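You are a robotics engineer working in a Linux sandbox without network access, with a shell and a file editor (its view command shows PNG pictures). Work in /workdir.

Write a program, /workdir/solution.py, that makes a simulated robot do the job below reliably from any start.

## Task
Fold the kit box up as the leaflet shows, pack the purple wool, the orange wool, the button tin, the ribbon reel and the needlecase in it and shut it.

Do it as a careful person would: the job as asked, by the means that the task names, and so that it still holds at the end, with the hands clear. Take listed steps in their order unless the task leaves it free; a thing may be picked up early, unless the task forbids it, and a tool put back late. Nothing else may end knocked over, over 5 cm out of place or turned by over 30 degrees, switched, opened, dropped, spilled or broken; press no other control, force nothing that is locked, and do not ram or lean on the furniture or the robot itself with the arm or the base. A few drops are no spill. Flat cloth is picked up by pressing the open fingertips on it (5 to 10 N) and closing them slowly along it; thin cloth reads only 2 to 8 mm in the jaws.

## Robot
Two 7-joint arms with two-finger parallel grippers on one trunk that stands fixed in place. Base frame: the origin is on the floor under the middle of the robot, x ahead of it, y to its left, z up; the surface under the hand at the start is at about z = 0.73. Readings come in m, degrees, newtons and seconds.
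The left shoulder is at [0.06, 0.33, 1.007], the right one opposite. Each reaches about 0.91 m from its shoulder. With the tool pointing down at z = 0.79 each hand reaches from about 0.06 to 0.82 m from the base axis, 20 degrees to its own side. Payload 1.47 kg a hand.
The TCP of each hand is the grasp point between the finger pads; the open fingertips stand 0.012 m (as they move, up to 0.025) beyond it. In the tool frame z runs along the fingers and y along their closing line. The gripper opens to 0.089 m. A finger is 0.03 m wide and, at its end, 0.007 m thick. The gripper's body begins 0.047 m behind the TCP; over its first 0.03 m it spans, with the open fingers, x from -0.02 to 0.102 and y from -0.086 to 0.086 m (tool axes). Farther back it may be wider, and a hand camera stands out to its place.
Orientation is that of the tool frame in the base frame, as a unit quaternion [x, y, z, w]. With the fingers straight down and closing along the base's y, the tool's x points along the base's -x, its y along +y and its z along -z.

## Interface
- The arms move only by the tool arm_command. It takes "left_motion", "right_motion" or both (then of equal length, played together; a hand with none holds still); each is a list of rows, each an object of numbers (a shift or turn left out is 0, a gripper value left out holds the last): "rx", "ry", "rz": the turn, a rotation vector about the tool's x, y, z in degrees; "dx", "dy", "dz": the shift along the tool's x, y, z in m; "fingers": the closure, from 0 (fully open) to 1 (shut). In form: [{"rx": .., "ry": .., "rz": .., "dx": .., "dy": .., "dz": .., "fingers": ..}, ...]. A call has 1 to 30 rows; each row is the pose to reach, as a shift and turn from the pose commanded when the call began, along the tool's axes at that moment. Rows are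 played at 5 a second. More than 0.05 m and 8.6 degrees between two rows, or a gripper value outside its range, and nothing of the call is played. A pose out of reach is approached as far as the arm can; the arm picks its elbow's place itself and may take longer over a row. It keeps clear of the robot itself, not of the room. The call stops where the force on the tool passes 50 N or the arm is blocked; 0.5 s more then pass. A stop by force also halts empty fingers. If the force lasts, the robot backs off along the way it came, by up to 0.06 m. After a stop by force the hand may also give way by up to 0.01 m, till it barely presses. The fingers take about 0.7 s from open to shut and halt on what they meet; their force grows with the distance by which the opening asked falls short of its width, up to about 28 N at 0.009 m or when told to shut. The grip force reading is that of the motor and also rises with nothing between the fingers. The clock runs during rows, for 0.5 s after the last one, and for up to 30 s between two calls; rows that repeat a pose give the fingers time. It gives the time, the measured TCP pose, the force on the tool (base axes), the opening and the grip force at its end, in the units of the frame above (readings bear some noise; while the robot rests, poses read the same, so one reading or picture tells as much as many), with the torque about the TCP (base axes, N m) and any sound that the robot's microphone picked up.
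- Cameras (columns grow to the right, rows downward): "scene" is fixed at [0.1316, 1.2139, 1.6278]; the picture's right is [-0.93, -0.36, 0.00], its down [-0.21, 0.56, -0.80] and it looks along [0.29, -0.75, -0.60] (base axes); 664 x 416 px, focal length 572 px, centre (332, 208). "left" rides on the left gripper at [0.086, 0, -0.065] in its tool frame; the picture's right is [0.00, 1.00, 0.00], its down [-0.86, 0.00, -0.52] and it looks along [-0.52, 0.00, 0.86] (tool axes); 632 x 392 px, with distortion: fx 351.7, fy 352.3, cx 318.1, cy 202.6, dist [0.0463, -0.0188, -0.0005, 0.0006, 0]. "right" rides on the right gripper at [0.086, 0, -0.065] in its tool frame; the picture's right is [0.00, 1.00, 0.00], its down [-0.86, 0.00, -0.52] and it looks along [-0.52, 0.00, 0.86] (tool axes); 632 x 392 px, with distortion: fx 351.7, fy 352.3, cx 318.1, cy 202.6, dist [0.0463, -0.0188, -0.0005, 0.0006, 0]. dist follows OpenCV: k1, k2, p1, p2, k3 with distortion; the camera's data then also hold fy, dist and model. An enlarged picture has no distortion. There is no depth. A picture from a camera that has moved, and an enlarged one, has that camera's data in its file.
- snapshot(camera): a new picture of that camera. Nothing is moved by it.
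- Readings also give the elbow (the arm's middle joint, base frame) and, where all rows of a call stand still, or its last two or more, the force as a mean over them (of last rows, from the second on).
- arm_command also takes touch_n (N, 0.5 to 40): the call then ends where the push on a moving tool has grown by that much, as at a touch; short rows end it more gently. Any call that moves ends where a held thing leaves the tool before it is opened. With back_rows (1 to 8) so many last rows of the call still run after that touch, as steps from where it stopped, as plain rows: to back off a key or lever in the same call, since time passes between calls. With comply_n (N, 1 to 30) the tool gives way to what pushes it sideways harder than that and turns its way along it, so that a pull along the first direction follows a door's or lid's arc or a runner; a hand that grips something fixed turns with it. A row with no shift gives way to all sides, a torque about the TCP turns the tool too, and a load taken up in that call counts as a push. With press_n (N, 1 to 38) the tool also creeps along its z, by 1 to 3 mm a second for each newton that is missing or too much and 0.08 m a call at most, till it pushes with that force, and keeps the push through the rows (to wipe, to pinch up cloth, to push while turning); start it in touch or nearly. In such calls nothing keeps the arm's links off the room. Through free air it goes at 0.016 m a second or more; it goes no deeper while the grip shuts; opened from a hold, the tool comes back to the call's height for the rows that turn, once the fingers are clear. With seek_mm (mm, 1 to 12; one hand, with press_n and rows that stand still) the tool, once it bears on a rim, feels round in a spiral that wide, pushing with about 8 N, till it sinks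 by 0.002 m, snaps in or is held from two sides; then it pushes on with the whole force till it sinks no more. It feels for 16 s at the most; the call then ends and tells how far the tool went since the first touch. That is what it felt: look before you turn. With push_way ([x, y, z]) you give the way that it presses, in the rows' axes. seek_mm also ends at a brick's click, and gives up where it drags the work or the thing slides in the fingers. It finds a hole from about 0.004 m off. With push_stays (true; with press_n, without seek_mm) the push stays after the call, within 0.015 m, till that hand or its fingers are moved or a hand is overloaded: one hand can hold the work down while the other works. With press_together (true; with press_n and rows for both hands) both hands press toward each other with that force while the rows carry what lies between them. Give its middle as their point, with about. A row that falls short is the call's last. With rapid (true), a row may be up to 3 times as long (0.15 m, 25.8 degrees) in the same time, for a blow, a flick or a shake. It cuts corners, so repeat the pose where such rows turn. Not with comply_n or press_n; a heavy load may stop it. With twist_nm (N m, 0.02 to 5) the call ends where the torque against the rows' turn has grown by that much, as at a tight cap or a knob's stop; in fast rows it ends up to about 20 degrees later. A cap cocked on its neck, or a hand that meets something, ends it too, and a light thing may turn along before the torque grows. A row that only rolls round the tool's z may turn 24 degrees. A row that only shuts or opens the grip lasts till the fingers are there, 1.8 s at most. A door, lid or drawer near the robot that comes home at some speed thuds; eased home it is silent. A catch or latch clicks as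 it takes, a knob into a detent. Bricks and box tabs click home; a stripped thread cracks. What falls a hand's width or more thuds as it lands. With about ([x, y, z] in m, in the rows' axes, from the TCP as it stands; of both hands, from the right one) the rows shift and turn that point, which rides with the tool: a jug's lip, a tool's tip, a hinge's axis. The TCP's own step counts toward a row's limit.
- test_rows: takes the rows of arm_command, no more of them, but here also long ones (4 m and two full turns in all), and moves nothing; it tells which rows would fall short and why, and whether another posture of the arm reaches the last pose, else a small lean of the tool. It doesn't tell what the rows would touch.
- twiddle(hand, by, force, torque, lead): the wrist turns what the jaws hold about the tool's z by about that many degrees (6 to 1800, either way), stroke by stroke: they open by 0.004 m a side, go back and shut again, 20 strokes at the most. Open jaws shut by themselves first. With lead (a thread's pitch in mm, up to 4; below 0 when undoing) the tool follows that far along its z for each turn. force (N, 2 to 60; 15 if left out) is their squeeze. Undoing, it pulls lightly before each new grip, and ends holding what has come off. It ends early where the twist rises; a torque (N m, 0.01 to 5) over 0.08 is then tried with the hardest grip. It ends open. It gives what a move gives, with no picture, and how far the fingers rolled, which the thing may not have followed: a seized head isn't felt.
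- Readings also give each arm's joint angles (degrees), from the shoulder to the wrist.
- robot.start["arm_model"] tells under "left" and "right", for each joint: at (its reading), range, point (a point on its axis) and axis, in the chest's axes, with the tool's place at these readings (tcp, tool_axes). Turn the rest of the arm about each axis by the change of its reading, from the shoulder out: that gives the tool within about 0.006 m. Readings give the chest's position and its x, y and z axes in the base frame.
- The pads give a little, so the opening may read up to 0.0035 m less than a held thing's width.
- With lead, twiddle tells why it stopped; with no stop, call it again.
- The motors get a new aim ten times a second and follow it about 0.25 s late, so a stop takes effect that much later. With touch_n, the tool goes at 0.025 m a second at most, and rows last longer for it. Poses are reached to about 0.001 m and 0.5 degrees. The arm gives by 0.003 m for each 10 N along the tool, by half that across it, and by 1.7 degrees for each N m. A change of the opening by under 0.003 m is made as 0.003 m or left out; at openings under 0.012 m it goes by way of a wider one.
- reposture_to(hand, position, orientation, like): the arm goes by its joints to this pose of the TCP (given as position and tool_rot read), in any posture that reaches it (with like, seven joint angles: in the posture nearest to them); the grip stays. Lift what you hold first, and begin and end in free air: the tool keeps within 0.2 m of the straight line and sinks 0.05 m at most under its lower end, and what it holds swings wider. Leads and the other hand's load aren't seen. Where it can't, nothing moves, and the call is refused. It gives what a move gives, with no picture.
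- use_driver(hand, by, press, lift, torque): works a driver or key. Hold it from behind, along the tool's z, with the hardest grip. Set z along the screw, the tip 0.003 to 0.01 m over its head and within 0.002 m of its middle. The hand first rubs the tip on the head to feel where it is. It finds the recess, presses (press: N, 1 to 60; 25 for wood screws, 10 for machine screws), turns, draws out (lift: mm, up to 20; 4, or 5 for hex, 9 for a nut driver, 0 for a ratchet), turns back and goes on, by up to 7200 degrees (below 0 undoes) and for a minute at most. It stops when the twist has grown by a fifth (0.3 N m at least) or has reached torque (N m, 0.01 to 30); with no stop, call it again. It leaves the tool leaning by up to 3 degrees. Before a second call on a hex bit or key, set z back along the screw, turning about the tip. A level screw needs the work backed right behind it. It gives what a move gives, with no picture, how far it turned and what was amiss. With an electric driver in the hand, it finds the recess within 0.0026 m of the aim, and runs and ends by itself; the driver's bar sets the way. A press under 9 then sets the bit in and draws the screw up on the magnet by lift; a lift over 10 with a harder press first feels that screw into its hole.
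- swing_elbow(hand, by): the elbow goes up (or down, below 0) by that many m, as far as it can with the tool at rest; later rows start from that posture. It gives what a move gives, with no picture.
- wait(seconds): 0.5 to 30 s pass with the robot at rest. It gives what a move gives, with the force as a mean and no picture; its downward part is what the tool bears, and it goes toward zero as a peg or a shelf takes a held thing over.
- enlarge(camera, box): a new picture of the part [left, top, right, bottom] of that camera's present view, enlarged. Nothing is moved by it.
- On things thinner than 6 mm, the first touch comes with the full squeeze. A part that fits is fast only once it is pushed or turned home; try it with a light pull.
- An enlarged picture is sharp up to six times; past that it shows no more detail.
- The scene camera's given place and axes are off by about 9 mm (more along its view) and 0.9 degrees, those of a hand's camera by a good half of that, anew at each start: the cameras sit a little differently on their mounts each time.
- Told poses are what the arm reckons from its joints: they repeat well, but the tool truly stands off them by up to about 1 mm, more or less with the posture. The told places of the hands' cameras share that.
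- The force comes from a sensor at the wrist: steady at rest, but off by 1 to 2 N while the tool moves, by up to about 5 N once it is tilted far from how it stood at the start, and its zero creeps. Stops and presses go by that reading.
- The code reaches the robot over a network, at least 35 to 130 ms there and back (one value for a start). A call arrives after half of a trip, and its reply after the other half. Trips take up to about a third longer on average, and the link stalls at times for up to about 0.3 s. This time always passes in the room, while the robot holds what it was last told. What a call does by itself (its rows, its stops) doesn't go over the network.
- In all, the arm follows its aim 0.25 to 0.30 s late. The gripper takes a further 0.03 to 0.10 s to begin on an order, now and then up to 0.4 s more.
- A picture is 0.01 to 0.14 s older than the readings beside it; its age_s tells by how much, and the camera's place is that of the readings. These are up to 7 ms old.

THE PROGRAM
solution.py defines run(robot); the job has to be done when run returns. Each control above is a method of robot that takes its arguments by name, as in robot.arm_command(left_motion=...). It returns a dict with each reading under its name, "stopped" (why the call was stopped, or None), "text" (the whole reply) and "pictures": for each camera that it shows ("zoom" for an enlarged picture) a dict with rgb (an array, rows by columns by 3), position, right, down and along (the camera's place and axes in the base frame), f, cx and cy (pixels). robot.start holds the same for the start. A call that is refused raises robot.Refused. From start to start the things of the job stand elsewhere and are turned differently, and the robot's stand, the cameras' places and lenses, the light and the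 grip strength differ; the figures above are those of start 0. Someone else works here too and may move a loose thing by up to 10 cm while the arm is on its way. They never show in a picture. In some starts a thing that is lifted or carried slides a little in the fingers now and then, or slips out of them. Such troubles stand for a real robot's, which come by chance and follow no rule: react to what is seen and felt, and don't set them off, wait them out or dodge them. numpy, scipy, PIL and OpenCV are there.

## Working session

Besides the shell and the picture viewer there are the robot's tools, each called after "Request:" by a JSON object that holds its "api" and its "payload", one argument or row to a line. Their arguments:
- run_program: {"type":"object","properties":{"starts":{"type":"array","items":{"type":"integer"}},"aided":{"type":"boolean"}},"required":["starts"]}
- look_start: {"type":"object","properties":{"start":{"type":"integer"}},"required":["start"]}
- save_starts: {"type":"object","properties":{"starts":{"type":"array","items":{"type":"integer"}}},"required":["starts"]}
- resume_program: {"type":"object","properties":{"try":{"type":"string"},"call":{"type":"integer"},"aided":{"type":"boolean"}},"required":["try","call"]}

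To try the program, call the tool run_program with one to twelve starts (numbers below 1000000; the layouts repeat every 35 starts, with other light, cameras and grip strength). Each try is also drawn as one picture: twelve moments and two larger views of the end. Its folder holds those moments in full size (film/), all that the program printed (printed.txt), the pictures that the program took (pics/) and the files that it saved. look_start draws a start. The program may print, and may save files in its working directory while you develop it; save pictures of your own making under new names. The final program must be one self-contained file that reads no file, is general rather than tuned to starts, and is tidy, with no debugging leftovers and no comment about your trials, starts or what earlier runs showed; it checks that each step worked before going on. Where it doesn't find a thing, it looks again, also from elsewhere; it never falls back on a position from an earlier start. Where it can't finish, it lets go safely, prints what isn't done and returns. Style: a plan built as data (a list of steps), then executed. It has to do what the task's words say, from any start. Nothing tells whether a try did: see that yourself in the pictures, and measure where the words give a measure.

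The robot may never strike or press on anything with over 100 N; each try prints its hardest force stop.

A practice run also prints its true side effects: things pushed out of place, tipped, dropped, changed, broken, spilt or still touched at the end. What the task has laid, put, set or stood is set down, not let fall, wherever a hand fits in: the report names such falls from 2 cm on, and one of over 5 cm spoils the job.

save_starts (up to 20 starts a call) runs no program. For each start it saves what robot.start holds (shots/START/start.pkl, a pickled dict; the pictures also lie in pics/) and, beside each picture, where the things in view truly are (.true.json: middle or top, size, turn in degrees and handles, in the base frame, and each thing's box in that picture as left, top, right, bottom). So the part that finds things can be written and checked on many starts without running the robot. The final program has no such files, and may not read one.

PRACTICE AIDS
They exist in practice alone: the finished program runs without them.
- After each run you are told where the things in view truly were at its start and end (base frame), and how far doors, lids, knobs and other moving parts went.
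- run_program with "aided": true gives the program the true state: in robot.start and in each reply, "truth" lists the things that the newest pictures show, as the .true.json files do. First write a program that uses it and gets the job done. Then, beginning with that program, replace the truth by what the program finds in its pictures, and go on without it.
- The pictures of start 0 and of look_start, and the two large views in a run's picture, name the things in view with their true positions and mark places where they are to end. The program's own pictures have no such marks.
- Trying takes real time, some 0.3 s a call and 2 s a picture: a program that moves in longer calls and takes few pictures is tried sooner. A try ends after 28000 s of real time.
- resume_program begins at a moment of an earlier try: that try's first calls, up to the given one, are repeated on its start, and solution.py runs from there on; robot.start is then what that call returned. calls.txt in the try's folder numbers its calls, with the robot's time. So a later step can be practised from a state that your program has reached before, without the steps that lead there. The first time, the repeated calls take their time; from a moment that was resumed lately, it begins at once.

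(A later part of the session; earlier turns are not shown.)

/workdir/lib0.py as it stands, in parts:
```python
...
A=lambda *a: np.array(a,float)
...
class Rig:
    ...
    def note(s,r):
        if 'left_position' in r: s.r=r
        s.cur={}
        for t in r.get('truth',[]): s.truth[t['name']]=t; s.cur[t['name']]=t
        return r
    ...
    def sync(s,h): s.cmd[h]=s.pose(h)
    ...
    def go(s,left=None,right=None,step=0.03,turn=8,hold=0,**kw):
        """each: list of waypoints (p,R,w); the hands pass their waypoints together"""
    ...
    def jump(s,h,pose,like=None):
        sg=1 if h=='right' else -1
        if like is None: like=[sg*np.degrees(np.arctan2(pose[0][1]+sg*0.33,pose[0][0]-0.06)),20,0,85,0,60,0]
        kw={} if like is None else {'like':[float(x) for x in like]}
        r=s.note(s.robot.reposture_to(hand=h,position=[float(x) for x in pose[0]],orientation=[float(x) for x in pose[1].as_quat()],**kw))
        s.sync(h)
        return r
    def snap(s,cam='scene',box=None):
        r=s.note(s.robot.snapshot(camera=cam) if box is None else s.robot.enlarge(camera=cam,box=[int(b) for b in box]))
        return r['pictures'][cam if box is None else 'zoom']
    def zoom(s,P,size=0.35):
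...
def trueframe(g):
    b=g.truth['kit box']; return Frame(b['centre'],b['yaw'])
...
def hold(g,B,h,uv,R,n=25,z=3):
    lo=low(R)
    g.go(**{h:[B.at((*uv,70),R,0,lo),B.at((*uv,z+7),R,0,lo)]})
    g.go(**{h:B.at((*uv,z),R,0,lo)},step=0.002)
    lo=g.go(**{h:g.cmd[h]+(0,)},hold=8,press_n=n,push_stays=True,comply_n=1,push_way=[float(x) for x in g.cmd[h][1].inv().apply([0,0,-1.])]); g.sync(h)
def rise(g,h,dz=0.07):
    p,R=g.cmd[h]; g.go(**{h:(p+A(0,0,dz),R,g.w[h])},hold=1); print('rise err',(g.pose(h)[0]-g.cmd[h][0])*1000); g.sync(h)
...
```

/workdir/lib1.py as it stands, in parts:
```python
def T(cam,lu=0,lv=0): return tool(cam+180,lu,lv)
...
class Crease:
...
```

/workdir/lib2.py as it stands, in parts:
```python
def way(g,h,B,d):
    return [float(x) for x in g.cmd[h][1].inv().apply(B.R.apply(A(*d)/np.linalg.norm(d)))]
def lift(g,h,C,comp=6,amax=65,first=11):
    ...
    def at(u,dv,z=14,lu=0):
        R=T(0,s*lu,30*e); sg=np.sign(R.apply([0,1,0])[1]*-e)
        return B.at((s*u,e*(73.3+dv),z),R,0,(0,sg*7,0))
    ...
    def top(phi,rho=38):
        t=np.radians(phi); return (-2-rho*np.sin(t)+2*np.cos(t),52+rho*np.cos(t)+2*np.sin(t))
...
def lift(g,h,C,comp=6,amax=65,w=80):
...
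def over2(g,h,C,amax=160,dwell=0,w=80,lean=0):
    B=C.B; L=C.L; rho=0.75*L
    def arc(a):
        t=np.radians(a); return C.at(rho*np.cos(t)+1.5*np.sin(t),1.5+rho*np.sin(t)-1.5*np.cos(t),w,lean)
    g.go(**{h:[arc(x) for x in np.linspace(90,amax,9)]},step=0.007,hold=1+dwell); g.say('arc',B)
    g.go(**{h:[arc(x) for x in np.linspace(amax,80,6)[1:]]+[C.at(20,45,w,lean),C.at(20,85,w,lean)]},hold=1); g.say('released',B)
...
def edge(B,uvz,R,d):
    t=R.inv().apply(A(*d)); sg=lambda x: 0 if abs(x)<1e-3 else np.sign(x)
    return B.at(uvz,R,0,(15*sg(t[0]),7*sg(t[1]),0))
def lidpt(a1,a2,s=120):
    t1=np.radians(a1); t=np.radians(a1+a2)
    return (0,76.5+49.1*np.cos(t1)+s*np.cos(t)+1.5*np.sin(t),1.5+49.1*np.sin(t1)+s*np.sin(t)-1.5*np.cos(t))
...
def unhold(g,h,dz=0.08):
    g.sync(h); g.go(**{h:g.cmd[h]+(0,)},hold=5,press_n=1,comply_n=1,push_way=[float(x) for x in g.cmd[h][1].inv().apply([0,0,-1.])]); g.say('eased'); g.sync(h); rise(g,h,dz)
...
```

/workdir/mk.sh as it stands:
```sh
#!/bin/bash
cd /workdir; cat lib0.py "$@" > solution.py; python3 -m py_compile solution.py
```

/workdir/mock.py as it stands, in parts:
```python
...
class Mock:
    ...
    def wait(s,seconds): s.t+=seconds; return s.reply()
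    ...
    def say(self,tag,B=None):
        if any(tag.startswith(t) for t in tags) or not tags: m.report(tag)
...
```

```bash
cd /workdir && grep -n " 21[0-9]\.[0-9] s" runs/040_start8/calls.txt; cat >> lib2.py <<'EOF'
def s_wings2(g):
    B=trueframe(g)
    for s in (1,-1):
        C=Crease(B,(92*s,222),(s,0),41,90)
        lift(g,'left',C); over2(g,'left',C,184); g.sync('left')
def s_flap(g):
    B=trueframe(g)
    C=Crease(B,(0,268.7),(0,1),40.3,0)
    g.jump('left',C.at(47,90,30,3))
    lift(g,'left',C,w=30); over2(g,'left',C,118,0,w=30,lean=15); g.sync('left')
def s_back(g,s=1):
    B=trueframe(g)
    unhold(g,'right',0.13); B=trueframe(g)
    R=T(-90,0,-30)
    g.go(right=B.at((-35*s,-15,130),R,0))
    hold(g,B,'right',(-35*s,-15),R,25); g.say('hold',B); B=trueframe(g)
    def W(a,w,back=0):
        t=np.radians(a); r=125; d=20
        R=T(-90,0,50-a); p=A(92*s,76.5+r*np.cos(t)-d*np.sin(t),1.5+r*np.sin(t)+d*np.cos(t))
        return B.at(p-R.apply([0,0,back]),R,w)
    g.jump('left',W(0,36,90))
    g.go(left=W(0,36)); g.go(left=W(0,0),hold=1); g.say(f'grip {g.r["left_opening"]}',B)
    g.go(left=[W(a,0) for a in range(6,91,6)]+[W(94,0)],hold=14); g.say('back up',B)
    g.go(left=[W(a,0) for a in range(86,49,-6)],hold=1); g.say('back down',B)
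    g.go(left=[W(50,30),W(50,30),W(50,30,90)],hold=1); g.say('back rest',B)
    g.go(left=[B.at((92*s,320,260),T(-90,0,10),30)]); g.say('away',B)
def tipA(B,p,lean,w,n):
    """the fingertip on the front side rests on a face with the outward normal n at p"""
    R=T(0,0,lean); y=R.apply([0,1,0]); sg=-np.sign(y[1])
    out=7 if sg*y@n<0 else (0 if w>0 else -7)
    return B.at(p,R,w,(0,sg*(w/2+out),0))
def s_close(g):
    B=trueframe(g)
    g.jump('left',B.at((0,320,70),T(0,0,50),0))
    unhold(g,'right',0.11); g.say('free',B); B=trueframe(g)
    R=T(-90,0,-20); top=lambda z: B.at((0,-77.5,z),R,0,(-9,0,0))
    g.go(right=[top(100),top(58)]);  g.go(right=[top(52)],step=0.003)
    g.go(right=g.cmd['right']+(0,),hold=8,press_n=18,push_stays=True,comply_n=1,push_way=way(g,'right',B,(0,0,-1))); g.sync('right'); g.say('top hold',B)
    B=trueframe(g)
    def P(a1,a2,s,lean,w=0):
        t=np.radians(a1+a2); return tipA(B,lidpt(a1,a2,s),lean,w,A(0,np.sin(t),-np.cos(t)))
    g.go(left=[B.at((0,300,45),T(0,0,50),0)]+[P(a,0,120,50) for a in range(20,91,10)]+[P(90,10,100,50),P(90,22,85,48),P(90,35,80,45),P(90,48,80,36)],step=0.02,hold=1); g.say('lid 48',B)
    g.go(left=[P(90,48,80,32,30),P(90,52,80,30,60),P(90,58,80,27,86)],hold=1); g.say('lid open',B)
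    def S(beta,w=80):
        b=np.radians(beta); lam=b+np.arcsin((11.7*np.cos(b)-2*np.sin(b))/w)
        R=T(0,0,np.degrees(lam)); sg=np.sign(R.apply([0,1,0])[1])
        return B.at((0,78.5,40.4),R,w,(0,sg*w/2,0))
    g.go(left=[S(30,86),S(30)],step=0.006,turn=3,hold=1); g.say('lid straddle',B)
    unhold(g,'right',0.003)
    def F(beta,phi,rho=26,over=0,lean=8):
        b=np.radians(beta); d=np.radians(phi-beta)
        p=(0,76.5-143.1*np.cos(b)-rho*np.cos(d)-1.5*np.sin(d)+over,50.6+143.1*np.sin(b)-rho*np.sin(d)+1.5*np.cos(d))
        return edge(B,p,T(-90,0,-lean),(0,1,0))
    g.go(right=[edge(B,(0,-112,62),T(-90,0,-20),(0,1,0)),edge(B,(0,-112,125),T(-90,0,-12),(0,1,0)),F(30,35)],hold=1); g.say('flap start',B)
    g.go(left=S(24),right=F(24,45),step=0.006,hold=1); g.say('lid 24',B); g.snap('right')
    for phi,ov,lean in ((60,0,8),(75,1,6),(90,3,4),(105,5,2),(114,7,1)):
        g.go(right=F(24,phi,26,ov,lean),step=0.004,hold=1); g.say(f'flap {phi}',B)
    g.snap('right')
    for beta in (20,16,12):
        g.go(left=S(beta),right=F(beta,90+beta,26,7,1),step=0.004,hold=1); g.say(f'in {beta}',B)
    g.go(right=[edge(B,(0,-80,60),T(-90,0,-1),(0,1,0)),edge(B,(0,-110,90),T(-90,0,-10),(0,1,0))],step=0.008,hold=1); g.say('right off',B)
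    for beta in (6,0,-4):
        g.go(left=S(beta),step=0.004,turn=2,hold=1); g.say(f'in {beta}',B)
    g.go(left=S(-4),hold=15); g.say('dwelt',B)
    g.go(left=[S(4,80),S(10,88)],step=0.004,turn=2,hold=1); g.say('ease',B)
    rise(g,'left',0.08); g.say('off',B); g.note(g.robot.wait(seconds=10)); g.say('end',B); g.zoom(B.p(0,0,30),0.4)
EOF
cat > e2.py <<'EOF'
def s_pre(g):
    B=trueframe(g)
    g.jump('left',B.at((100,260,110),T(90),80))
    g.jump('right',B.at((0,160,90),T(-90,0,-25),0)); hold(g,B,'right',(0,160),T(-90,0,-25),35); g.say('pre')
STAGES=[s_pre,s_wings2,s_flap,s_back,s_close]; FROM=1
EOF
./mk.sh lib1.py lib2.py e2.py;  python3 mock.py 0.493 0.081 -5  released away top lid 'flap 114' 'flap st' 'in 12' 'in -4'| tail -14
```

```text
99:99 211.3 s reposture_to
100:100 213.1 s arm_command
101:101 214.5 s arm_command
102:102 216.9 s arm_command
103:103 218.7 s arm_command
released               t=  27 gap   19 | l reach 495 j4  55 low  51 | r reach 575 j7  38 low  31
released               t=  43 gap   19 | l reach 396 j4  25 low  55 | r reach 574 j7  48 low  31
released               t=  61 gap   44 | l reach 409 j4  50 low  62 | r reach 574 j7  48 low  31
away                   t=  90 gap   24 | l reach 585 j7  36 low  47 | r reach 578 j7  42 low  21
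top hold               t= 101 gap  295 | l reach 496 j4  77 low  81 | r reach 429 j4  56 low  21
lid 48                 t= 107 gap  102 | l reach 486 j4  53 low  56 | r reach 411 j4  56 low  81
lid open               t= 109 gap   87 | l reach 393 j4  52 low 105 | r reach 411 j4  56 low  81
lid straddle           t= 111 gap   85 | l reach 395 j4  52 low  88 | r reach 411 j4  56 low  81
flap start             t= 116 gap   87 | l reach 395 j4  53 low  88 | r reach 447 j7  51 low  81
lid 24                 t= 117 gap   84 | l reach 394 j4  52 low  89 | r reach 443 j7  51 low 155
flap 114               t= 124 gap   44 | l reach 394 j4  52 low  91 | r reach 478 j7  42 low 146
in 12                  t= 128 gap   26 | l reach 393 j4  52 low  93 | r reach 475 j7  42 low 118
in -4                  t= 134 gap   41 | l reach 403 j4  52 low  97 | r reach 458 j7  44 low 122
end                    t= 152 gap   73 | l reach 404 j4  52 low  97 | r reach 413 j4  57 low 140
```

```bash
cd /workdir && cat lib0.py && cat lib1.py
```

```text
import numpy as np, cv2, json, time
from scipy.spatial.transform import Rotation as Rot, Slerp
np.set_printoptions(precision=4,suppress=True,linewidth=200)
def rz(a): return Rot.from_euler('z',a,degrees=True)
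def rx(a): return Rot.from_euler('x',a,degrees=True)
def ry(a): return Rot.from_euler('y',a,degrees=True)
DOWN=Rot.from_quat([0,1,0,0])
A=lambda *a: np.array(a,float)
WIDE=0.0889
def tipz(w):
    y=w/2+0.026003-0.035
    return 0.012+np.sqrt(0.055**2-y*y)-0.042039
HANDS=('left','right')
class Rig:
    def __init__(s,robot):
        s.robot=robot; s.r=robot.start; s.cmd={}; s.w={}
        s.truth={}
        s.note(robot.start)
        for h in HANDS:
            s.sync(h); s.w[h]=s.r[h+'_opening']
    def note(s,r):
        if 'left_position' in r: s.r=r
        s.cur={}
        for t in r.get('truth',[]): s.truth[t['name']]=t; s.cur[t['name']]=t
        return r
    def pose(s,h): return np.array(s.r[h+'_position']),Rot.from_quat(s.r[h+'_tool_rot'])
    def sync(s,h): s.cmd[h]=s.pose(h)
    def force(s,h): return np.array(s.r.get(h+'_mean force',s.r[h+'_contact_force']))
    def rows(s,paths,**kw):
        n=max(len(p) for p in paths.values())
        paths={h:list(p)+[p[-1]]*(n-len(p)) for h,p in paths.items()}
        for i in range(0,n,30):
            args={}
            for h,p in paths.items():
                p0,R0=s.cmd[h]; rows=[]
                for q,R,w in p[i:i+30]:
                    d=R0.inv().apply(q-p0); a=(R0.inv()*R).as_rotvec(degrees=True)
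                    rows.append(dict(dx=float(d[0]),dy=float(d[1]),dz=float(d[2]),rx=float(a[0]),ry=float(a[1]),rz=float(a[2]),fingers=float(np.clip(1-(w+0.0004)/WIDE,0,1)) if w>0 else 1.0))
                args[h+'_motion']=rows
            r=s.note(s.robot.arm_command(**args,**kw))
            for h,p in paths.items():
                q,R,w=p[i:i+30][-1]; s.cmd[h]=(q,R); s.w[h]=w
            if r['stopped'] and 'left the tool' in r['stopped']:
                print('STOP',r['stopped'][:50]); k=i+int(r['stopped'].split('row ')[1].split()[0])-1
                for h in paths: s.sync(h)
                return s.rows({h:p[max(k,i+1):] or p[-1:] for h,p in paths.items()},**kw)
            if r['stopped']:
                if 'force' in r['stopped'] and 'touch_n' not in kw: print(r['stopped']); raise RuntimeError('force')
                if 'touch_n' not in kw: print('STOP',r['stopped'])
                for h in paths: s.sync(h)
                return r
            for h in paths:
                e=np.linalg.norm(s.pose(h)[0]-s.cmd[h][0])
                if e>0.04 or "out of reach" in r["text"] or "short" in r["text"]: print('SHORT',h,round(e,4),[l for l in r['text'].split('\n') if 'short' in l or 'reach' in l]); raise RuntimeError('short')
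        return r
    def go(s,left=None,right=None,step=0.03,turn=8,hold=0,**kw):
        """each: list of waypoints (p,R,w); the hands pass their waypoints together"""
        W={h:(p if isinstance(p,list) else [p]) for h,p in (('left',left),('right',right)) if p is not None}
        m=max(len(p) for p in W.values())
        W={h:[s.cmd[h]+(s.w[h],)]+p+[p[-1]]*(m-len(p)) for h,p in W.items()}
        out={h:[] for h in W}
        for k in range(m):
            n=1
            for h,p in W.items():
                (a,Ra,wa),(b,Rb,wb)=p[k],p[k+1]
                n=max(n,int(np.ceil(np.linalg.norm(b-a)/step-1e-6)),int(np.ceil((Ra.inv()*Rb).magnitude()*57.296/turn-1e-6)),int(np.ceil(abs(wb-wa)/0.03)))
            for h,p in W.items():
                (a,Ra,wa),(b,Rb,wb)=p[k],p[k+1]
                v=(Ra.inv()*Rb).as_rotvec()
                for i in range(1,n+1):
                    t=i/n; out[h].append((a+(b-a)*t,Ra*Rot.from_rotvec(v*t),wa+(wb-wa)*t))
        for h in out: out[h]+=[out[h][-1]]*hold
        return s.rows(out,**kw)
    def jump(s,h,pose,like=None):
        sg=1 if h=='right' else -1
        if like is None: like=[sg*np.degrees(np.arctan2(pose[0][1]+sg*0.33,pose[0][0]-0.06)),20,0,85,0,60,0]
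        kw={} if like is None else {'like':[float(x) for x in like]}
        r=s.note(s.robot.reposture_to(hand=h,position=[float(x) for x in pose[0]],orientation=[float(x) for x in pose[1].as_quat()],**kw))
        s.sync(h)
        return r
    def snap(s,cam='scene',box=None):
        r=s.note(s.robot.snapshot(camera=cam) if box is None else s.robot.enlarge(camera=cam,box=[int(b) for b in box]))
        return r['pictures'][cam if box is None else 'zoom']
    def zoom(s,P,size=0.35):
        c=s.robot.start['pictures'].get('scene') if 'scene' in s.robot.start['pictures'] else None
        if c is None:
            if not hasattr(s,'sc'): s.sc=s.snap('scene')
            c=s.sc
        d=P-c['position']; z=d@c['along']; x=c['cx']+c['f']*(d@c['right'])/z; y=c['cy']+c['f']*(d@c['down'])/z
        w=c['f']*size/z/2; h=w*0.625
        x=np.clip(x,w,664-w); y=np.clip(y,h,416-h)
        return s.snap('scene',[x-w,y-h,x+w,y+h])
    def angles(s):
        short=lambda n: ''.join(w[0] for w in n.split()[2:]).upper()
        b=s.cur.get('kit box')
        return ' '.join(f"{short(n)}={t['now']:.0f}" for n,t in sorted(s.cur.items()) if 'now' in t)+(f" box={b['centre']} {b['yaw']} tilt {b['tilt']}" if b else '')
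    def say(s,tag,B=None):
        f=lambda h: np.round(B.R.inv().apply(s.force(h)) if B else s.force(h),1)
        a=s.angles().split(' box='); new=[x for x in a[0].split() if x.replace('-0','0') not in getattr(s,'old',[])]; s.old=[x.replace('-0','0') for x in a[0].split()]
        b=a[1] if len(a)>1 and a[1]!=getattr(s,'oldb','') else ''; s.oldb=a[1] if len(a)>1 else ''
        ff=lambda h:','.join(f'{x:.1f}' for x in f(h)) if np.linalg.norm(f(h))>0.45 else '-'
        print(f"[{s.r['time_s']:.0f}] {tag}: L {ff('left')} R {ff('right')} {' '.join(new)} {b}")
        builtins.print(tag,*[np.round(s.r[h+'_joint angles']).astype(int) for h in HANDS],file=_jlog,flush=True)
class Frame:
    def __init__(s,c,yaw): s.c=A(c[0],c[1],0.730); s.yaw=yaw; s.R=rz(yaw)
    def p(s,u,v,z): return s.c+s.R.apply(A(u,v,z)/1000)
    def inv(s,P): return s.R.inv().apply(P-s.c)*1000
    def at(s,uvz,R,w=0.0,local=(0,0,0)):
        """pose that puts the point `local` (mm, from the middle between the fingertips) at uvz; R in the box frame"""
        Rw=s.R*R
        return (s.p(*uvz)-Rw.apply(A(*local)/1000+A(0,0,tipz(w/1000))),Rw,w/1000)
def trueframe(g):
    b=g.truth['kit box']; return Frame(b['centre'],b['yaw'])
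import builtins
_log=open('log.txt','w'); _jlog=open('joints.txt','w')
def print(*a): builtins.print(*a,file=_log,flush=True)
def tool(yaw,lu=0,lv=0):
    """tool pointing down, its top leaning by lu degrees toward +u and lv toward +v"""
    return Rot.from_rotvec([-lv,lu,0],degrees=True)*rz(yaw)*DOWN
def low(R,w=0):
    d=R.inv().apply([0,0,-1.]); sg=lambda x: 0 if abs(x)<1e-6 else np.sign(x)
    return (15*sg(d[0]),(w/2+6)*sg(d[1]),0)
def tip(g,B,h,local=(0,0,0)):
    p,Rm=g.pose(h); return B.inv(p+Rm.apply(A(*local)/1000+A(0,0,tipz(g.w[h]))))
def hold(g,B,h,uv,R,n=25,z=3):
    lo=low(R)
    g.go(**{h:[B.at((*uv,70),R,0,lo),B.at((*uv,z+7),R,0,lo)]})
    g.go(**{h:B.at((*uv,z),R,0,lo)},step=0.002)
    lo=g.go(**{h:g.cmd[h]+(0,)},hold=8,press_n=n,push_stays=True,comply_n=1,push_way=[float(x) for x in g.cmd[h][1].inv().apply([0,0,-1.])]); g.sync(h)
def rise(g,h,dz=0.07):
    p,R=g.cmd[h]; g.go(**{h:(p+A(0,0,dz),R,g.w[h])},hold=1); print('rise err',(g.pose(h)[0]-g.cmd[h][0])*1000); g.sync(h)
def feel(g,B,h,uv,R,w,local):
    g.go(**{h:B.at((*uv,6),R,w,local)})
    g.go(**{h:B.at((*uv,-5),R,w,local)},touch_n=2,step=0.003)
    return tip(g,B,h,local)[2]
def shift(g,h,B,C,R,uv=(0,30)):
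    g.go(**{h:[B.at((*uv,60),R,85),B.at((*uv,9),R,85)]})
    g.go(**{h:B.at((*uv,-1),R,85)},step=0.002); g.say('press')
    n=int(max(np.linalg.norm(C.c-B.c)/0.012,abs(C.yaw-B.yaw)/4))+1
    g.go(**{h:[Frame(B.c+(C.c-B.c)*t,B.yaw+(C.yaw-B.yaw)*t).at((*uv,-1),R,85) for t in np.linspace(0,1,n+1)[1:]]},hold=1); g.say('moved')
    rise(g,h); g.say('up')
def T(cam,lu=0,lv=0): return tool(cam+180,lu,lv)
def pad(B,uvz,R,w,n):
    """pose that puts the inner tip edge of the finger on side n at uvz"""
    sg=np.sign(R.apply([0,1,0])[:2]@n)
    return B.at(uvz,R,w,(0,sg*w/2,0))
class Crease:
    def __init__(s,B,H,n,L,cam): s.B=B; s.H=A(*H); s.n=A(*n); s.L=L; s.cam=cam
    def at(s,r,z,w=80,lean=0,side=1):
        return pad(s.B,(*(s.H+s.n*r),z),T(s.cam,*(s.n*lean)),w,s.n*side)
def lift(g,h,C,comp=7,amax=70):
    B=C.B; L=C.L
    g.go(**{h:[C.at(L+7,70,80,3),C.at(L+7,7,80,3)]})
    goal=C.at(L+7,-5,80,3)
    g.go(**{h:goal},touch_n=2,step=0.003)
    z=-5+(g.pose(h)[0][2]-goal[0][2])*1000; print('table',round(z,1)); z-=1.5
    g.go(**{h:C.at(L-comp,z,80,3)},hold=1,step=0.004); g.say('edge',B)
    r=L-comp
    g.go(**{h:[C.at((r-t)*np.cos(t),z+(r-t)*np.sin(t),80,3) for t in np.radians(list(range(2,20,2))+list(range(20,amax+1,5)))]},hold=1); g.say('lifted',B)
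    t=np.radians(amax)
    g.go(**{h:[C.at(r*np.cos(t)+12,z+r*np.sin(t)+3,80,3),C.at(L+5,z+r*np.sin(t),80,3)]},step=0.01)
def over(g,h,C,amax=178,stops=(),dwell=5):
    B=C.B; L=C.L; rho=0.75*L
    def arc(a):
        t=np.radians(a); return C.at(rho*np.cos(t)+1.5*np.sin(t),1.5+rho*np.sin(t)-1.5*np.cos(t))
    g.go(**{h:[C.at(L+3,4)]}); g.say('under',B)
    g.go(**{h:[C.at(0.9*L,4),C.at(0.6*L,0.5*L),arc(90)]},step=0.006,hold=1); g.say('90',B)
    a0=90
    for a in list(stops)+[amax]:
        g.go(**{h:[arc(x) for x in np.linspace(a0,a,int((a-a0)/9)+2)[1:]]},hold=1); g.say(f'arc {a}',B); a0=a
    g.note(g.robot.wait(seconds=dwell)); g.say('dwelt',B)
    g.go(**{h:[arc(x) for x in np.linspace(amax,80,8)[1:]]+[C.at(15,40),C.at(15,75)]}); g.say('released',B)
def ear(g,h,B,s,e,deep=31,dwell=0):
    """s: side, e: end"""
    def at(u,dv,z=14,lu=0):
        R=T(0,s*lu,30*e); sg=np.sign(R.apply([0,1,0])[1]*-e)
        return B.at((s*u,e*(73.3+dv),z),R,0,(0,sg*7,0))
    g.go(**{h:[at(140,45,85,8),at(140,45,14,8)]}); g.say('ear start',B)
    g.go(**{h:[at(100,45,14,8),at(77,34,14,8)]},step=0.012); g.say('ear a',B)
    g.go(**{h:[at(58,15,14,2),at(53,-3,14,-3),at(53,-deep,14,-8)]},step=0.012,hold=1+dwell); g.say('ear c',B)
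    g.go(**{h:[at(53,-3,14,-3),at(53,27),at(53,27,85)]},step=0.015); g.say('ear off',B)
def s_sides(g):
    B=trueframe(g)
    g.go(left=B.at((100,30,100),T(90),80),right=B.at((0,-50,70),T(-90,0,-25),0))
    hold(g,B,'right',(0,-50),T(-90,0,-25),35); g.say('hold',B)
    for s in (1,-1):
        C=Crease(trueframe(g),(96.5*s,0),(s,0),48.5,90)
        lift(g,'left',C,6); over(g,'left',C,175)
def s_ears(g):
    B=trueframe(g)
    g.go(left=B.at((0,50,90),T(90,0,25),0))
    hold(g,B,'left',(0,50),T(90,0,25),30); g.say('hold',B)
    rise(g,'right',0.09)
    B=trueframe(g)
    g.jump('right',B.at((120,-130,110),T(0,8,-30),0))
    ear(g,'right',B,1,-1)
    ear(g,'right',B,-1,-1)
def run(robot):
    g=Rig(robot); mock=type(robot).__name__=='Mock'
    try:
        for i,f in enumerate(STAGES):
            if mock or i>=FROM: print('==',f.__name__); f(g)
    except Exception:
        import traceback; print(traceback.format_exc()[-600:])
        if mock: raise
        g.snap('left'); g.snap('right'); g.snap('scene')
def precrease(g,h,B):
    C=Crease(B,(0,-76.5),(0,-1),102,0)
    def top(phi,rho=38):
        t=np.radians(phi); return (-2-rho*np.sin(t)+2*np.cos(t),52+rho*np.cos(t)+2*np.sin(t))
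    g.jump(h,C.at(107,90,60,30)); g.go(**{h:[C.at(107,15,60,30)]}); g.say('under',B)
    g.go(**{h:[C.at(88,22,60,30),C.at(72,50,55,30),C.at(50,70,50,25),C.at(25,84,45,15),C.at(*top(0),40)]},step=0.01,hold=1); g.say('90',B)
    for seg in ((15,30,45),(60,75)):
        g.go(**{h:[C.at(*top(p),40) for p in seg]},hold=1); g.say(f'pre {seg[-1]}',B)
    g.snap(h)
    g.go(**{h:[C.at(*top(p),40) for p in (60,45,30,15)]+[C.at(20,90,40),C.at(70,80,40)]},step=0.012); g.say('pre off',B)
def roll(g,h,B):
    C=Crease(B,(0,-76.5),(0,-1),102,0)
    def top(phi,rho=38):
        t=np.radians(phi); return (-4-rho*np.sin(t)+3*np.cos(t),52+rho*np.cos(t)+3*np.sin(t))
    def at(phi,lean,w=None,rho=38,back=1.5):
        r,z=top(phi,rho)
        if w is None: w=(back-r)/np.cos(np.radians(lean))
        return C.at(r,z,w,lean,-1)
    g.go(**{h:[C.at(80,80,50,45,-1),C.at(80,62,50,45,-1)]}); g.say('roll start',B)
    g.go(**{h:[C.at(50,76,50,45,-1),C.at(20,86,50,45,-1),at(20,45,50),at(45,45,55),at(70,42,58)]},step=0.012,hold=1); g.say('roll 70',B)
    for phi,lean in ((90,33),(110,24),(130,16),(150,8),(165,3)):
        g.go(**{h:[at(phi,lean,rho=36)]},step=0.006,turn=4,hold=1); g.say(f'roll {phi} {g.r[h+"_opening"]*1000:.1f}/{g.w[h]*1000:.1f} {g.r[h+"_finger_force"]}',B)
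        if phi in(110,165): g.snap(h)
    r=g.go(**{h:[B.at((0,-73.2,14),T(0),0)]},step=0.003,hold=5); g.say(f'squeeze {g.r[h+"_opening"]*1000:.1f} {g.r[h+"_finger_force"]}',B); print([l for l in r['text'].split('\n') if 'sound' in l or 'click' in l])
    g.go(**{h:[B.at((0,-73.2,14),T(0),40),B.at((0,-73.2,110),T(0),40)]},hold=1); g.say('roll off',B)
    g.snap(h); g.zoom(B.p(0,-50,30),0.35)
HOME=Frame((0.40,0.08),8)
def s_drag(g):
    B=trueframe(g); C=HOME
    R={'left':T(90,0,20),'right':T(-90,0,-20)}; v={'left':100,'right':-100}
    at=lambda F,h,z: F.at((0,v[h],z),R[h],0,low(R[h]))
    for h in HANDS: g.jump(h,at(B,h,100))
    g.go(**{h:at(B,h,10) for h in HANDS})
    g.go(**{h:at(B,h,-2) for h in HANDS},step=0.003); g.say('press',B)
    n=int(max(np.linalg.norm(C.c-B.c)/0.005,abs(C.yaw-B.yaw)/1.5))+1
    Fs=[Frame(B.c+(C.c-B.c)*t,B.yaw+(C.yaw-B.yaw)*t) for t in np.linspace(0,1,n+1)[1:]]
    g.go(**{h:[at(F,h,-2) for F in Fs] for h in HANDS},hold=1); g.say('dragged',C)
    g.go(**{h:[at(C,h,6),at(C,h,60)] for h in HANDS},step=0.02); g.say('up',C)
```

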